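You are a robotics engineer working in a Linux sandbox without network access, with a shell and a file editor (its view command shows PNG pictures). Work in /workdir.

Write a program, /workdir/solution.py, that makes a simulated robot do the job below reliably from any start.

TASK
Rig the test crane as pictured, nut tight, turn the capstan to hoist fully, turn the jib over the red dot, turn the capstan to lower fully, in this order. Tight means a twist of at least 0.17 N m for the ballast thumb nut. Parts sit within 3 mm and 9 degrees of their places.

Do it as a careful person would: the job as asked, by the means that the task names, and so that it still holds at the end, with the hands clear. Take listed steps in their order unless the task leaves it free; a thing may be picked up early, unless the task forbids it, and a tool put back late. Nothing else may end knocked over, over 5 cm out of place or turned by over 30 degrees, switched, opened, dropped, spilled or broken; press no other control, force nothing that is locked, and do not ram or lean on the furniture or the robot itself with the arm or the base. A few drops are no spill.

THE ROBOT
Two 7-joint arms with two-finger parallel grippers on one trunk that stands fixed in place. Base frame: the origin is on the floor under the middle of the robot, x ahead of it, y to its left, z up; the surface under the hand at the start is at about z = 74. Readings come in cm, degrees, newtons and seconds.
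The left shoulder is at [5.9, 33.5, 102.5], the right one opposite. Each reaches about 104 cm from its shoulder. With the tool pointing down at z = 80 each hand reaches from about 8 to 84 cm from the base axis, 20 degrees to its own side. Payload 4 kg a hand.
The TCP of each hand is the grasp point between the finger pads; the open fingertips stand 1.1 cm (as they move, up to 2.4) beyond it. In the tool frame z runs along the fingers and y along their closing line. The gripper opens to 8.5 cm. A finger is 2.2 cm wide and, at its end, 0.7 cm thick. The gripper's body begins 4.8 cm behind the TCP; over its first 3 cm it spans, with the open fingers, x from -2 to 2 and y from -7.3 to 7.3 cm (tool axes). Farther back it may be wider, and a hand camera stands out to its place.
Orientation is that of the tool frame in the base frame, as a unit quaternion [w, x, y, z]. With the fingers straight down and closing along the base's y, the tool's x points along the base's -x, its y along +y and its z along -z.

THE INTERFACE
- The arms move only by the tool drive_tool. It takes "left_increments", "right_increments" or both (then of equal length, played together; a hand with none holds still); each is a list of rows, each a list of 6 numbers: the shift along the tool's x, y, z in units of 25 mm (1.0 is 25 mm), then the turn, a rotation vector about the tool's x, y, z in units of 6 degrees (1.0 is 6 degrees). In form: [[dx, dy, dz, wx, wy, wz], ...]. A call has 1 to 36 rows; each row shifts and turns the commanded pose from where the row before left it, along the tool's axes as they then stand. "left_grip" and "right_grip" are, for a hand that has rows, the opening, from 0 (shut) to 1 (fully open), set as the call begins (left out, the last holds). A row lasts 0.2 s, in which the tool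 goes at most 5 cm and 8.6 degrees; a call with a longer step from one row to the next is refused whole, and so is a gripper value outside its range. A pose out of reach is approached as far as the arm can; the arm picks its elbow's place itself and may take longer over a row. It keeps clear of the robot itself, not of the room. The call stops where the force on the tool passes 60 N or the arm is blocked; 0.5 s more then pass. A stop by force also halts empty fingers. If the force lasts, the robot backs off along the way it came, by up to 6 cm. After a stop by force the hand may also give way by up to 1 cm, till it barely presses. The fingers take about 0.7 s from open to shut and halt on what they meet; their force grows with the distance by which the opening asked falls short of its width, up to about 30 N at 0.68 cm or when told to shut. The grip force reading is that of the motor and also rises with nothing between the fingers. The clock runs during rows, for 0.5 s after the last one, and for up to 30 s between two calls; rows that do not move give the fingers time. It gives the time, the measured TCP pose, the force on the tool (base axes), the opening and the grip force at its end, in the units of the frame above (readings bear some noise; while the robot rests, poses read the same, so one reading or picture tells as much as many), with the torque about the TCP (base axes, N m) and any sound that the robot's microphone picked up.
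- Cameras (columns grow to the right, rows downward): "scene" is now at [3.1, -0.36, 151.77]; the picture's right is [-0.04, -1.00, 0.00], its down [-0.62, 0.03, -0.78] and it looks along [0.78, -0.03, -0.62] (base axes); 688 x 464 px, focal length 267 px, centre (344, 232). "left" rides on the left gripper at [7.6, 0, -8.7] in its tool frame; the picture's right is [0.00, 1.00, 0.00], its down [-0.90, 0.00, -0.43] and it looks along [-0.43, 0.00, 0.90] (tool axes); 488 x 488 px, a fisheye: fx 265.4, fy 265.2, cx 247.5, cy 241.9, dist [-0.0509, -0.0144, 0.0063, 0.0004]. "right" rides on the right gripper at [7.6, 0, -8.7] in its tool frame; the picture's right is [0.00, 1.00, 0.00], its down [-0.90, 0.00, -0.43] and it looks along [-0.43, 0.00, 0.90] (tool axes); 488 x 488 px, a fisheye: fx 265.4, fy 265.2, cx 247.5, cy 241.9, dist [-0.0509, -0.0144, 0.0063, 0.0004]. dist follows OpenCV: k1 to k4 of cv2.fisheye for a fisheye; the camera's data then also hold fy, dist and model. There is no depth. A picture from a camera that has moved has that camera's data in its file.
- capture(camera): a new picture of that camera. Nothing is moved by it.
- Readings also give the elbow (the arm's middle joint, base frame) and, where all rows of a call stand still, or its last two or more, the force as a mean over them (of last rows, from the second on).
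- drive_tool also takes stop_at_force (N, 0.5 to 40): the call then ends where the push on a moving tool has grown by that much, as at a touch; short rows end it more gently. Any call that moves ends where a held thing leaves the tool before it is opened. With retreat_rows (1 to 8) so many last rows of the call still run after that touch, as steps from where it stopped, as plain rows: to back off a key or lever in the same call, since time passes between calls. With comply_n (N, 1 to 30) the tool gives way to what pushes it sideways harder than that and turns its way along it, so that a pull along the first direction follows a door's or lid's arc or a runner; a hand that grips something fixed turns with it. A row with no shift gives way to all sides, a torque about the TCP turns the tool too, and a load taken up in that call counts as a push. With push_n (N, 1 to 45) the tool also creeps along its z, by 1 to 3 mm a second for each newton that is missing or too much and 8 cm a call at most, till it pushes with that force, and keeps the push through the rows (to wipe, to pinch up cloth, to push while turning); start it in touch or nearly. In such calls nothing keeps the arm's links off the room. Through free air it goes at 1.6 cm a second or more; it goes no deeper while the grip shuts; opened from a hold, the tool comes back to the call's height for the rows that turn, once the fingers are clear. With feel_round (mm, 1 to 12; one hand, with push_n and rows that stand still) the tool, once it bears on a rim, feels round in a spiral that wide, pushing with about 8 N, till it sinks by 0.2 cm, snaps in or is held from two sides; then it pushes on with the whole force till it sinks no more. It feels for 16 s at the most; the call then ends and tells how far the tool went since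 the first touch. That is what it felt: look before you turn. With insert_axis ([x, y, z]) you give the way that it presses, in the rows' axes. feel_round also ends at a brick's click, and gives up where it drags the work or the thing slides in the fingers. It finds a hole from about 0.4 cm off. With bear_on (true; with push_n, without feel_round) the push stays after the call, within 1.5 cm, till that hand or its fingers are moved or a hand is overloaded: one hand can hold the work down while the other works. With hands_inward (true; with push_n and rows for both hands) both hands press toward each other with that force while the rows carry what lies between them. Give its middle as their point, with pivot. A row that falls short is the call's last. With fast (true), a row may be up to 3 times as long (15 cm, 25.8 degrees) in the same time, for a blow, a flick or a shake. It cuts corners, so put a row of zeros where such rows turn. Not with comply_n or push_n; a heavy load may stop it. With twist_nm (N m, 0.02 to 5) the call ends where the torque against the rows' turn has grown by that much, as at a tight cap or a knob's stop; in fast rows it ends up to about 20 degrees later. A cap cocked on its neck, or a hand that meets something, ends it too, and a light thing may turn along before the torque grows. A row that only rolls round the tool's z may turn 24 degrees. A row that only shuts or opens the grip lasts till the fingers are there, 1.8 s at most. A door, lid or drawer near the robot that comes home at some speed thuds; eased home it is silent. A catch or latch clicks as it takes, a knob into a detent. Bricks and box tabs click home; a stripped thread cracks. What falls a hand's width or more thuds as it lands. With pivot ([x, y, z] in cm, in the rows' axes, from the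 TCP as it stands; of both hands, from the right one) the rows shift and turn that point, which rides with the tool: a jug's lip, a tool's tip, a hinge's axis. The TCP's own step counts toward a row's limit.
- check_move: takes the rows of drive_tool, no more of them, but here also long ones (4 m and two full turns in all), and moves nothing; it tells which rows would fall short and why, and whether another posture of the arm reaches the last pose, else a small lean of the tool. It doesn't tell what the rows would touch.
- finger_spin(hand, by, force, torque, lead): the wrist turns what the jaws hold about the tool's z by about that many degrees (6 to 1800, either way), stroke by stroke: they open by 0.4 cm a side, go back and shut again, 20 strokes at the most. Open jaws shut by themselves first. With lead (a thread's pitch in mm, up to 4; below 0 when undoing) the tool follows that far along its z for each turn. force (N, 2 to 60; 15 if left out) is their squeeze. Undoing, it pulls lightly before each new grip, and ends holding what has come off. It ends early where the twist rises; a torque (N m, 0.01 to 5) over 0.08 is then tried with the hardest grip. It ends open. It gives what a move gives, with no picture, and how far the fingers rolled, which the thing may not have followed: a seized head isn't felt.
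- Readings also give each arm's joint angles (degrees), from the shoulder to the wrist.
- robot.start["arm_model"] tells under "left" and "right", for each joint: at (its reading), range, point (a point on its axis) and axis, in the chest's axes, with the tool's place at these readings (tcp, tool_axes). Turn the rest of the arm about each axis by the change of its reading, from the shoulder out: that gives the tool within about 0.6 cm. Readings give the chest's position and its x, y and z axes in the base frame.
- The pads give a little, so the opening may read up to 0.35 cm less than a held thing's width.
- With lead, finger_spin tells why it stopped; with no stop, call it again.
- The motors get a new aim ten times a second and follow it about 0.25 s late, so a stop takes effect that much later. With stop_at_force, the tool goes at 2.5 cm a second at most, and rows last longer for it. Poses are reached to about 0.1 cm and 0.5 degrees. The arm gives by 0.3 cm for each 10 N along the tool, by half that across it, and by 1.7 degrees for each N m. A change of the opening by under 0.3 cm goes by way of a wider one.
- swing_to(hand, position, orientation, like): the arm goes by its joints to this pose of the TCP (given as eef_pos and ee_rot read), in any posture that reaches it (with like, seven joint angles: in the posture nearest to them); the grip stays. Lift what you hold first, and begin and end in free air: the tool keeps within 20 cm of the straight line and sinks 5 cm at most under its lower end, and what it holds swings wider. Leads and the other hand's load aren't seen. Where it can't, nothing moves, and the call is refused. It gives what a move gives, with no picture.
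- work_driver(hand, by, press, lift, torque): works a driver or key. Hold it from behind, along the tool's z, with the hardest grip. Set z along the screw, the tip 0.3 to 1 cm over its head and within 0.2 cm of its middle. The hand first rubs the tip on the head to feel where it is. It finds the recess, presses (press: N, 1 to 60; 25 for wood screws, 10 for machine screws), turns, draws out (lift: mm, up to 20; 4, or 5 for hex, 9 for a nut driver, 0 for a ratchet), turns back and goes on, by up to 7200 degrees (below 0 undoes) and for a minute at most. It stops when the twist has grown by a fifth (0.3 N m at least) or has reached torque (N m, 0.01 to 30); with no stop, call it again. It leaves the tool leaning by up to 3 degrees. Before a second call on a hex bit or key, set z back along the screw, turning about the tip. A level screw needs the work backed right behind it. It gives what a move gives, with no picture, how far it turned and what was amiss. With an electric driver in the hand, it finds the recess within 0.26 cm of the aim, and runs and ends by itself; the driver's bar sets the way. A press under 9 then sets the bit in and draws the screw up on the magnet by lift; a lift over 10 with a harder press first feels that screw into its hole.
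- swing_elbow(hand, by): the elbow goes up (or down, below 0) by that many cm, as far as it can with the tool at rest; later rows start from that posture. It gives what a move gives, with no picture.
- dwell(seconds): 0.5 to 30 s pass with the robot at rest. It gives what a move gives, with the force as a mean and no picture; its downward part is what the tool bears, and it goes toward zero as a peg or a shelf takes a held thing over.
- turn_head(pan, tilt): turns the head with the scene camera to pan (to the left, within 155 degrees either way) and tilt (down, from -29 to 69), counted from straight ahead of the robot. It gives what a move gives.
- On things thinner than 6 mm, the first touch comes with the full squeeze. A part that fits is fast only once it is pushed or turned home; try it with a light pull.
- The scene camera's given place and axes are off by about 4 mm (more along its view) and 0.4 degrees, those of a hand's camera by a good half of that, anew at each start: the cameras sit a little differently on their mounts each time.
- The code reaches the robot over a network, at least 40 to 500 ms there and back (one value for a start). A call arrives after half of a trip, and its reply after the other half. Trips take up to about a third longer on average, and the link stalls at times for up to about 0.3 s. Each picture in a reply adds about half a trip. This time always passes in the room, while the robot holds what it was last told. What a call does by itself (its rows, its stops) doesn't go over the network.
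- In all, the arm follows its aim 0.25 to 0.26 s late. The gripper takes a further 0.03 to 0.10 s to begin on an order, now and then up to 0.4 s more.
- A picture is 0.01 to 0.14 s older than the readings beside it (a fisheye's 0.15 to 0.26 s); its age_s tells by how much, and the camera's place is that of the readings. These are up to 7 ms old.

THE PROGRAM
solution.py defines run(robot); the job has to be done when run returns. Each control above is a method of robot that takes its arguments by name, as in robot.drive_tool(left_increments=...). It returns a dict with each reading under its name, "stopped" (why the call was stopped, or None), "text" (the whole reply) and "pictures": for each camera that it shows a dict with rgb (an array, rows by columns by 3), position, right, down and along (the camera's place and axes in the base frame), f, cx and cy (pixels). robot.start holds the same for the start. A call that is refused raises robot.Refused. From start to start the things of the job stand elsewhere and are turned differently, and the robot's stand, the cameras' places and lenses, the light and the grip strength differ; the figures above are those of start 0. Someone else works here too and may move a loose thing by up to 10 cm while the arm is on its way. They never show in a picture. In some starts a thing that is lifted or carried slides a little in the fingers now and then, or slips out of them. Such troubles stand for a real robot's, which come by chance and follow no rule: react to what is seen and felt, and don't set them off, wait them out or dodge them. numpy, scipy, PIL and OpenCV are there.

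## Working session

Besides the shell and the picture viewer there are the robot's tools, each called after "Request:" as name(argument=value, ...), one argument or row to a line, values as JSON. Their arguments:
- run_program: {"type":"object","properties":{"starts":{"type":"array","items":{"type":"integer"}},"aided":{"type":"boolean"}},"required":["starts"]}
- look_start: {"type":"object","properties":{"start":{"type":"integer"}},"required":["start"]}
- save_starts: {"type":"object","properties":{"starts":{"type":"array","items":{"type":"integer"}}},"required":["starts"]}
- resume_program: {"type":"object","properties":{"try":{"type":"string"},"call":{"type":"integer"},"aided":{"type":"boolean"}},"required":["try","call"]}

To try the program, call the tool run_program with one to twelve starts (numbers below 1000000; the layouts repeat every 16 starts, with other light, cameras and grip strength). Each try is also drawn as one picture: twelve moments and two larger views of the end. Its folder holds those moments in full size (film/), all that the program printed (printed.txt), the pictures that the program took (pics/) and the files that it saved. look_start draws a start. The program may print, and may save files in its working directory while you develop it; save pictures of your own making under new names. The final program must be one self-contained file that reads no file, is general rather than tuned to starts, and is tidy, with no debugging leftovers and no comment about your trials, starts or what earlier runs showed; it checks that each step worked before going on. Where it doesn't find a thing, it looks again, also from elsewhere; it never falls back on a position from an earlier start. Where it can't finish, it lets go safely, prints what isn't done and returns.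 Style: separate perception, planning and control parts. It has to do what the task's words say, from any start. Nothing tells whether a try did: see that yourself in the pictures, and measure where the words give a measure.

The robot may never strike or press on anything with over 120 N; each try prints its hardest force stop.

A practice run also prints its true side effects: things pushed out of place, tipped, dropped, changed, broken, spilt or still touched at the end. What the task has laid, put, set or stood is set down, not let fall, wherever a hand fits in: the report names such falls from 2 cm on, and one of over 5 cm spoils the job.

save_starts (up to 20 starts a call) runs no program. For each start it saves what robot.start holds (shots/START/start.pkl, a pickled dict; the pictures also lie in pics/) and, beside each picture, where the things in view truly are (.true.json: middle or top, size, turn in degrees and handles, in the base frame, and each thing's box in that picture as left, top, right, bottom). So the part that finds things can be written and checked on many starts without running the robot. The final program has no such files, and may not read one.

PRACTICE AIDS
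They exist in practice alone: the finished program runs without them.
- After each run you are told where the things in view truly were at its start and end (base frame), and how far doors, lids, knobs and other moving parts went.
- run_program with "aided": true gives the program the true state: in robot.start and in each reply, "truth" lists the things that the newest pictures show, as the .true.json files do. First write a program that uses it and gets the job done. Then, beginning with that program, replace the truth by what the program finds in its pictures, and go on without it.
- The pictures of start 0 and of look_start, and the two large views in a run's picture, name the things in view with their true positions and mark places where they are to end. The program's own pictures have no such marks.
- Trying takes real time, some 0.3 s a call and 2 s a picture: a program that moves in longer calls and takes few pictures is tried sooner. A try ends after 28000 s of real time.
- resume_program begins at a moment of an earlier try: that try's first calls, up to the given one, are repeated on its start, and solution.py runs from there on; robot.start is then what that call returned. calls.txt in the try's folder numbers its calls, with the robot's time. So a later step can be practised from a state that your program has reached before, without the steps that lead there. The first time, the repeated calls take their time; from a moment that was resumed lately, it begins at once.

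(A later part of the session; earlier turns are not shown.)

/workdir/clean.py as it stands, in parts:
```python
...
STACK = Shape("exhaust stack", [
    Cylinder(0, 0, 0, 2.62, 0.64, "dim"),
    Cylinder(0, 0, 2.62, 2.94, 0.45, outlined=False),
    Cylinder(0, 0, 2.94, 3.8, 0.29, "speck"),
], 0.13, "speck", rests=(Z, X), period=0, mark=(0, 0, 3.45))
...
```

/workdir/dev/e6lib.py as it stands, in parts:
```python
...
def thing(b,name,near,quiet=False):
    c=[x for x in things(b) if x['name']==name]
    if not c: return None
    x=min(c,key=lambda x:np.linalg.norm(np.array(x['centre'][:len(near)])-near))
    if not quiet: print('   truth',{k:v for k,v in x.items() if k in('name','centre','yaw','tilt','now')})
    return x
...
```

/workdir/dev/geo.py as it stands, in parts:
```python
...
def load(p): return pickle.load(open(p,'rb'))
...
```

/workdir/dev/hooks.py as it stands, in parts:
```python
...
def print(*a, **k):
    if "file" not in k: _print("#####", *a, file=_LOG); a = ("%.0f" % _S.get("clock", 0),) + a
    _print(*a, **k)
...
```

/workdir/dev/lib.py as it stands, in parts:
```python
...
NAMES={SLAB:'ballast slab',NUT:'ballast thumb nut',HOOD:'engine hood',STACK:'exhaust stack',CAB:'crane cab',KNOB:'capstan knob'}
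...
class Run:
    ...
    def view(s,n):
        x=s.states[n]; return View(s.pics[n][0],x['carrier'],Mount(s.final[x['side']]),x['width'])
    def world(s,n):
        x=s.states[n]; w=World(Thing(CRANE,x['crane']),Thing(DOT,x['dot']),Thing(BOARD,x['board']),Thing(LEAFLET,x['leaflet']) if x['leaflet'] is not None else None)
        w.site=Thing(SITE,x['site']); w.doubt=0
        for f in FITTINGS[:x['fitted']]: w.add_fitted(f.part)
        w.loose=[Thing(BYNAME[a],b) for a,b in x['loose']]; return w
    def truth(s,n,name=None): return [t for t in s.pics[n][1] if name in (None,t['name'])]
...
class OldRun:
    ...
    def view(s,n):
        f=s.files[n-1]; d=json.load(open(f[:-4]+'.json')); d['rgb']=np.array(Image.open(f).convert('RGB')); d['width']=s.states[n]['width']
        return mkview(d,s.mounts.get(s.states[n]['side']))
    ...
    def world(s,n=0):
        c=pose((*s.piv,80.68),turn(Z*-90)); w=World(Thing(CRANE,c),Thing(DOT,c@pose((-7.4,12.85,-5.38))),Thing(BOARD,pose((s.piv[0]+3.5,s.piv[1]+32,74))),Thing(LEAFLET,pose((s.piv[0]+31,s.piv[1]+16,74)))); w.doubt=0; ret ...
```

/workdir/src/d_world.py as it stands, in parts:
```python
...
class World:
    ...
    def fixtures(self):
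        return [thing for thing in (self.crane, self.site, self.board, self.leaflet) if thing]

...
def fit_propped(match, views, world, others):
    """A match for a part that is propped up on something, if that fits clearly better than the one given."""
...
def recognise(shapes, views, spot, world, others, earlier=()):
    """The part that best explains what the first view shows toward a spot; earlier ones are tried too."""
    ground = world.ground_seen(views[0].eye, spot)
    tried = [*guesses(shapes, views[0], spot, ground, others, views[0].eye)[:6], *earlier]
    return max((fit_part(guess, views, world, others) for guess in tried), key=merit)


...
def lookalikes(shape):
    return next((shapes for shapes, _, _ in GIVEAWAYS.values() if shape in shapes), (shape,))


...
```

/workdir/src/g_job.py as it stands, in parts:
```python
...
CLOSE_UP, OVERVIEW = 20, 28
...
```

```bash
cd /workdir && grep -n "over" dev/mock.py && wc -l dev/mock.py && sed -n 1,200p dev/mock.py
```

```text
35:            if abs(j[6])>175: _log('J7 OVER',h,j[6]); s.over=getattr(s,'over',0)+1
101:_print('over',getattr(M,'over',0))
101 dev/mock.py
"""kinematic mock: truth-based perception, crude contacts; tests flow and planners"""
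import sys,os,pickle,json,time
os.makedirs('/tmp/mock%s'%sys.argv[1],exist_ok=True); os.chdir('/tmp/mock%s'%sys.argv[1])
exec(compile(open('/workdir/solution.py').read(),'solution.py','exec'))
NAMES={'ballast slab':SLAB,'ballast thumb nut':NUT,'engine hood':HOOD,'exhaust stack':STACK,'crane cab':CAB,'capstan knob':KNOB}
import glob
def layout(n):
    T={}
    for f in glob.glob('/workdir/shots/%d/pics/*.true.json'%n):
        for t in json.load(open(f))['things']: T[t['name'],tuple(t['centre'])]=t
    return list(T.values())
class Mock:
    replay=1
    class Refused(Exception): pass
    def __init__(s,n):
        s.start=pickle.load(open('/workdir/shots/%d/start.pkl'%n,'rb')); s.R=dict(s.start); L=layout(n)
        piv=[t for t in L if t['name']=='jib'][0]['pivot']; s.crane=pose(piv,turn(Z*-90))
        s.w=World(Thing(CRANE,s.crane),Thing(DOT,s.crane@pose((-7.4,12.85,-5.38))),Thing(BOARD,pose((piv[0]+3.5,piv[1]+32,74))),Thing(LEAFLET,pose((piv[0]+31,piv[1]+16,74))))
        s.parts=[]
        for t in L:
            if t['name'] in NAMES:
                sh=NAMES[t['name']]; R=turn(Z*t['yaw'])
                if t['tilt']>45: R=R@turn(Y*90)
                elif t['tilt']>0:
                    loc=apply(inverse(s.w.board.pose),t['centre']); k=int(abs(loc[1])-10.5>abs(loc[0])-12.5); out=s.w.board.pose[:3,k]*np.sign(loc[k])
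                    R=turn(np.cross(Z,out)*t['tilt'])@R
                s.parts.append(Thing(sh,pose(np.array(t['centre'])-R@sh.middle,R)))
        s.T={h:pose(s.R[h+'_eef_pos'],Rotation.from_quat(np.roll(s.R[h+'_ee_rot'],-1)).as_matrix()) for h in('left','right')}
        s.held={}; s.cap=0; s.yaw={}
    def reply(s,stopped=None,text=''):
        b=_S['bench']
        for h,T in s.T.items():
            s.R[h+'_eef_pos']=T[:3,3]; s.R[h+'_ee_rot']=np.roll(Rotation.from_matrix(T[:3,:3]).as_quat(),1); s.R[h+'_contact_force']=[0,0,0]
            arm=getattr(b,h); e=arm.limb.easy_yaw(T); j=list(s.R[h+'_joint angles']); j[6]=arm.roll_sense*(station_of(T,e+arm.roll_sense*j[6])[5]-e)
            if abs(j[6])>175: _log('J7 OVER',h,j[6]); s.over=getattr(s,'over',0)+1
            s.R[h+'_joint angles']=j
        return {**s.R,'stopped':stopped,'text':text,'pictures':{c:None for c in('scene','left','right')}}
    def check_move(s,**k):
        rows=list(k.values())[0]; assert len(rows)<=36,len(rows)
        h=list(k)[0].split('_')[0]; T=s.T[h]; limb=getattr(_S['bench'],h).limb
        for r in rows:
            r=np.array(r); T=T@pose(r[:3]*2.5,turn(r[3:]*6))
            if limb.forearm(T)[1]>72.8: return s.reply(text='short')
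        return s.reply(text='every row is in reach')
    def swing_to(s,hand,position,orientation,like):
        s.T[hand]=pose(position,Rotation.from_quat(np.roll(orientation,-1)).as_matrix()); s.R[hand+'_joint angles']=list(like); return s.reply()
    def turn_head(s,**k): return s.reply()
    def dwell(s,**k): return s.reply()
    def capture(s,**k): return s.reply()
    def finger_spin(s,**k): return s.reply(text='torque asked for')
    def drive_tool(s,**k):
        h='left' if 'left_increments' in k else 'right'; rows=k[h+'_increments']; assert 1<=len(rows)<=36
        text=''
        if h+'_grip' in k:
            w=k[h+'_grip']*8.5; p=min(s.parts,key=lambda p:np.linalg.norm(p.middle-s.T[h][:3,3])); H=inverse(s.T[h])@p.pose
            pw=np.ptp(apply(H,p.shape.corners)[:,1])
            if w<pw-.05 and np.linalg.norm(p.middle-s.T[h][:3,3])<3: s.held[h]=(p,H); w=pw
            else: s.held.pop(h,0)
            s.R[h+'_gripper_width']=w
        for r in rows:
            r=np.array(r); assert np.linalg.norm(r[:3])*2.5<=5 and np.linalg.norm(r[3:])*6<=8.6,r
            s.R['clock']+=.2
            N=s.T[h]@pose(r[:3]*2.5,turn(r[3:]*6))
            if h in s.held:
                p,H=s.held[h]; q=Thing(p.shape,N@H); loc=apply(inverse(s.crane),q.pose[:3,3]); dz=N[2,3]-s.T[h][2,3]
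                f=FITTINGS[min(7,len(s.w.fitted))]; on=level_distance(loc,f.home)<.3
                if 'twist_nm' in k:
                    c=s.cap+r[5]*6
                    if not 0<=c<=300: return s.reply('twist')
                    s.cap=c
                if 'stop_at_force' in k:
                    if dz<-1e-3 and (q.corners[:,2].min()<74-.05 or on and loc[2]<f.home[2]+(0 if f.shape is SLAB else .6)-.05): return s.reply('touch')
                    if dz>1e-3 and on and f.shape is NUT: return s.reply('touch')
                    if k['stop_at_force']==15:
                        o=s.crane; s.crane=nudged(s.crane,np.r_[0,0,0,0,0,-r[5]*6])
                        for u in s.parts: u.pose=s.crane@inverse(o)@u.pose
                if 'push_n' in k and on and f.shape is not NUT: N=shifted(N,Z*(f.home[2]-loc[2])); text='heard: snap'
                p.pose=N@H
            s.T[h]=N; s.reply()
        s.R['clock']+=.6
        return s.reply(text=text)
class V:
    def __init__(s,p,carrier,mount,width=None): s.carrier,s.mount,s.in_front=carrier,mount,[]
    eye=property(lambda s:(s.carrier@s.mount.frame)[:3,3])
View=V
Body.look=lambda s,a,b:None
find_world=lambda v:M.w
def refind(t,*a): return Match(Thing(t.shape,M.crane) if t.shape.name=='crane' else t,1,1,1,1)
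adjust=lambda things,*a,**k:things
judge=lambda t,*a:Match(t,1,1,1,1)
def find_stack(views,c,span,world): return next((t for t in scan_colours(views[0],c,span,world,0,True) if t.shape is STACK),None)
def scan_colours(view,c,span,world,wanted,stack=False): return [Thing(p.shape,p.pose) for p in M.parts if (stack or p.shape is not STACK) and np.abs(p.middle-c)[:2].max()<span and p.middle[2]<79 and all(level_distance(p.middle,q.middle)>1.5 for q in world.loose)]
def recognise(sh,views,spot,*a):
    p=min(M.parts,key=lambda p:np.linalg.norm(p.middle-spot)); return Match(Thing(p.shape,p.pose),1,1,1,1)
fit_held=lambda held,*a:Match(held,1,1,1,1)
fit_on_peg=lambda part,l,v,w:Match(w.on_crane(part),1,1,1,1)
hook_height=lambda v,w:HOOK_LOWERED+M.cap/300*7.85
M=Mock(int(sys.argv[1])); _print(len(M.parts),'parts')
if len(sys.argv)>2: exec(sys.argv[2])
run(M)
_print('over',getattr(M,'over',0))
```

```bash
cd /workdir && grep -n "J7 OVER" /tmp/mock5/log.txt | head -3; n=$(grep -n "J7 OVER" /tmp/mock5/log.txt | head -1 | cut -d: -f1); sed -n "$((n-10)),$((n+45))p" /tmp/mock5/log.txt | grep -v "J7 OVER" | cut -c1-220
```

```text
2:J7 OVER right -187.3904593834539
3:J7 OVER right -187.3904593834539
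4:J7 OVER right -187.3904593834539sed: invalid option -- '8'
Usage: sed [OPTION]... {script-only-if-no-other-script} [input-file]...

  -n, --quiet, --silent
                 suppress automatic printing of pattern space
      --debug
                 annotate program execution
  -e script, --expression=script
                 add the script to the commands to be executed
  -f script-file, --file=script-file
                 add the contents of script-file to the commands to be executed
  --follow-symlinks
                 follow symlinks when processing in place
  -i[SUFFIX], --in-place[=SUFFIX]
                 edit files in place (makes backup if SUFFIX supplied)
  -l N, --line-length=N
                 specify the desired line-wrap length for the 'l' command
  --posix
                 disable all GNU extensions.
  -E, -r, --regexp-extended
                 use extended regular expressions in the script
                 (for portability use POSIX -E).
  -s, --separate
                 consider files as separate rather than as a single,
                 continuous long stream.
      --sandbox
                 operate in sandbox mode (disable e/r/w commands).
  -u, --unbuffered
                 load minimal amounts of data from the input files and flush
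                 the output buffers more often
  -z, --null-data
                 separate lines by NUL characters
      --help     display this help and exit
      --version  output version information and exit

If no -e, --expression, -f, or --file option is given, then the first
non-option argument is taken as the sed script to interpret.  All
remaining arguments are names of input files; if no input files are
specified, then the standard input is read.

GNU sed home page: <https://www.gnu.org/software/sed/>.
General help using GNU software: <https://www.gnu.org/gethelp/>.
```

```bash
cd /workdir && sed -n 1,50p /tmp/mock5/log.txt | uniq -c | cut -c1-220 | head -20; grep -n "J7 OVER" /tmp/mock5/log.txt | tail -1; python3 -c "
import pickle; s=pickle.load(open('shots/5/start.pkl','rb')); print(s['right_joint angles'], s['arm_model']['right']['range'])"
export OMP_NUM_THREADS=1 OPENBLAS_NUM_THREADS=1
cat > dev/tmp.py <<'E'
# re-examine all recorded close views with the current code
from lib import *
import sys
for name in sys.argv[1:]:
    R=Run(name); ns=[n for n,x in R.states.items() if 'inspect' in x['where']]
    pairs=[(a,a+1) for a in ns if a+1 in ns and R.states[a]['side']==R.states[a+1]['side']]
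    done=set()
    for a,b in pairs[:24]:
        if a in done: continue
        done|={a,b}
        w=R.world(b); V=[R.view(a),R.view(b)]
        if not w.loose: continue
        # the part that was looked at: nearest to both views' aim
        part=min(w.loose,key=lambda p:sum(abs(np.linalg.norm(v.eye-p.middle)-CLOSE_UP) for v in V))
        if part.shape is STACK: continue
        w.loose.remove(part); others=w.fixtures()+w.loose
        m=recognise(lookalikes(part.shape),V,part.middle,w,others,[part])
        if m.rim<0.7:
            t0=time.time(); p=fit_propped(m,V,w,others)
            T=R.truth(b,NAMES[p.thing.shape]); t=min(T,key=lambda t:np.linalg.norm(p.thing.middle-t['centre'])) if T else None
            print(name,a,m.thing.shape.name,'rim %.2f tilt %.0f score %.1f'%(m.rim,m.thing.tilt,m.score),'->','same' if p is m else 'rim %.2f tilt %.0f score %.1f'%(p.rim,p.thing.tilt,p.score),'true tilt',t and t['tilt'],'err',t and np.round(p.thing.middle-t['centre'],2),'%.1fs'%(time.time()-t0),flush=True)
E
(timeout 500 python3 dev/tmp.py 019_start171 019_start160 019_start161 019_start162 019_start167 > /tmp/p1.txt 2>&1 &) ; timeout 500 python3 dev/tmp.py 019_start169 019_start170 019_start172 019_start174 019_start175; sleep 20; cat /tmp/p1.txt
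```

```text
      1 ##### Now finding the crane.
     27 J7 OVER right -187.3904593834539
      1 1 t=5.8 cpu=0.0 find_fixtures>rise_clear drive_tool l increm=26 -> [34.0, 42.0, 109.0, 0.0, -0.0, -360.0] F[0.0, 0.0, 0.0] M[0.0, 0.0, -0.01] w8.50 j[14, 20, -24, 75, 8, 85, -3] 
      1 J7 OVER right -187.3904593834539
      1 2 t=5.8 cpu=0.0 find_fixtures>reset_posture>swing swing_to l positi=[34.0, 42.0, 104.0] -> [34.0, 42.0, 104.0, 0.0, -0.0, 0.0] F[0.0, 0.0, 0.0] M[0.0, 0.0, -0.01] w8.50 j[-5, 20, -30, 83, 9, 80, -3] 
      1 J7 OVER right -186.89416312228897
      2 J7 OVER right -186.4444610581325
      1 J7 OVER right -178.58394096868795
      1 3 t=11.8 cpu=0.0 find_fixtures>rise_clear drive_tool r increm=27 -> [34.0, -42.0, 109.0, -0.0, -0.0, 0.0] F[0.0, 0.0, 0.0] M[0.0, 0.0, 0.01] w8.50 j[39, 36, 80, 90, -36, 83, -3] 
      1 4 t=11.8 cpu=0.0 find_fixtures>reset_posture>swing swing_to r positi=[34.0, -42.0, 104.0] -> [34.0, -42.0, 104.0, 0.0, -0.0, 0.0] F[0.0, 0.0, 0.0] M[0.0, 0.0, 0.01] w8.50 j[-5, 19, -40, 84, 12, 80, -2] 
      1 5 t=11.8 cpu=0.1 calibrate>views>way>can_follow check_move r increm=4 every row is in reach
      1 6 t=14.4 cpu=0.0 calibrate>views>travel drive_tool r increm=10 grip=0.12 -> [60.64, -28.49, 105.96, 0.0, -0.0, -15.14] F[0.0, 0.0, 0.0] M[0.0, 0.0, 0.01] w1.00 j[-5, 19, -40, 84, 12, 80, -29] 
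      1 7 t=15.4 cpu=0.0 calibrate>views>travel drive_tool r increm=2 -> [60.64, -28.49, 102.96, -0.0, 0.0, -15.14] F[0.0, 0.0, 0.0] M[0.0, 0.0, 0.01] w1.00 j[-5, 19, -40, 84, 12, 80, -29] 
      1 8 t=15.4 cpu=0.0 calibrate>views>_look>look capture r  PIC 1
      1 9 t=15.4 cpu=0.1 calibrate>views>way>can_follow check_move r increm=1 every row is in reach
      1 10 t=17.2 cpu=0.0 calibrate>views>travel drive_tool r increm=6 grip=0.12 -> [60.69, -8.5, 102.96, -0.0, 0.0, 14.86] F[0.0, 0.0, 0.0] M[0.0, 0.0, 0.01] w1.00 j[-5, 19, -40, 84, 12, 80, -15] 
      1 11 t=17.2 cpu=0.0 calibrate>views>_look>look capture r  PIC 2
      1 12 t=17.2 cpu=0.1 calibrate>views>way>can_follow check_move r increm=3 every row is in reach
      1 13 t=20.4 cpu=0.0 calibrate>views>travel drive_tool r increm=13 grip=0.12 -> [54.45, -19.74, 97.57, -0.0, 0.0, -75.14] F[0.0, 0.0, 0.0] M[0.0, 0.0, 0.01] w1.00 j[-5, 19, -40, 84, 12, 80, -102] 
      1 14 t=20.4 cpu=0.0 calibrate>views>_look>look capture r  PIC 3
35:J7 OVER right -178.58394096868795
[39.6, 36.4, 80.3, 90.8, -36.1, 83.6, -136.9] [[-175.0, 175.0], [-126.0, 126.0], [-175.0, 175.0], [2.0, 145.0], [-175.0, 175.0], [-117.0, 117.0], [-175.0, 175.0]]
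019_start172 58 engine hood rim 0.69 tilt 0 score 57.0 -> same true tilt 0 err [ 0.11  0.05 -0.08] 0.6s
019_start174 61 engine hood rim 0.70 tilt 0 score 53.1 -> same true tilt 0 err [ 0.02 -0.03 -0.05] 0.4s
019_start171 45 ballast slab rim 0.60 tilt 0 score 37.7 -> rim 0.77 tilt 32 score 48.8 true tilt 33 err [-0.01 -0.03  0.04] 0.9s
019_start171 47 ballast slab rim 0.44 tilt 0 score 32.0 -> rim 0.75 tilt 32 score 52.7 true tilt 33 err [ 0.03 -0.05  0.1 ] 0.8s
019_start171 49 ballast slab rim 0.59 tilt 0 score 36.1 -> rim 0.80 tilt 32 score 51.6 true tilt 33 err [-0.01 -0.02  0.02] 1.0s
019_start171 51 ballast slab rim 0.44 tilt 0 score 32.1 -> rim 0.75 tilt 32 score 52.7 true tilt 33 err [ 0.01 -0.03  0.1 ] 0.9s
019_start171 53 ballast slab rim 0.57 tilt 0 score 36.0 -> rim 0.79 tilt 32 score 51.4 true tilt 33 err [-0.02 -0.03 -0.01] 0.8s
019_start171 55 ballast slab rim 0.46 tilt 0 score 33.1 -> rim 0.74 tilt 32 score 52.4 true tilt 33 err [ 0.01 -0.03  0.11] 1.0s
019_start171 57 ballast slab rim 0.67 tilt 23 score 41.7 -> rim 0.81 tilt 32 score 54.8 true tilt 33 err [ 0.02 -0.07  0.08] 0.8s
019_start171 98 cab rim 0.70 tilt 0 score 39.6 -> same true tilt 0 err [0.05 0.03 0.08] 0.7s
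019_start160 43 ballast slab rim 0.49 tilt 22 score 32.2 -> rim 0.88 tilt 51 score 57.8 true tilt 51 err [-0.01  0.02 -0.02] 0.7s
019_start160 63 engine hood rim 0.70 tilt 2 score 59.3 -> same true tilt 0 err [ 0.02  0.   -0.04] 0.5s
019_start167 68 ballast slab rim 0.64 tilt 16 score 49.9 -> rim 0.82 tilt 20 score 68.2 true tilt 21 err [ 0.01 -0.01 -0.1 ] 0.6s
019_start167 78 ballast slab rim 0.56 tilt 89 score 26.6 -> same true tilt 0 err [0.06 0.8  0.29] 0.7s
019_start167 80 ballast slab rim 0.55 tilt 92 score 22.8 -> same true tilt 0 err [0.08 0.87 0.32] 0.8s
019_start167 82 ballast slab rim 0.62 tilt 87 score 23.0 -> same true tilt 0 err [0.06 0.75 0.28] 0.8s
019_start167 94 thumb nut rim 0.49 tilt 90 score 6.9 -> same true tilt 90 err [ 0.06  0.1  -0.02] 0.5s
019_start167 97 thumb nut rim 0.45 tilt 90 score 5.9 -> same true tilt 90 err [-0.08 -0.02 -0.1 ] 0.4s
019_start167 100 thumb nut rim 0.59 tilt 90 score 8.4 -> same true tilt 90 err [ 0.03  0.   -0.06] 0.4s
```

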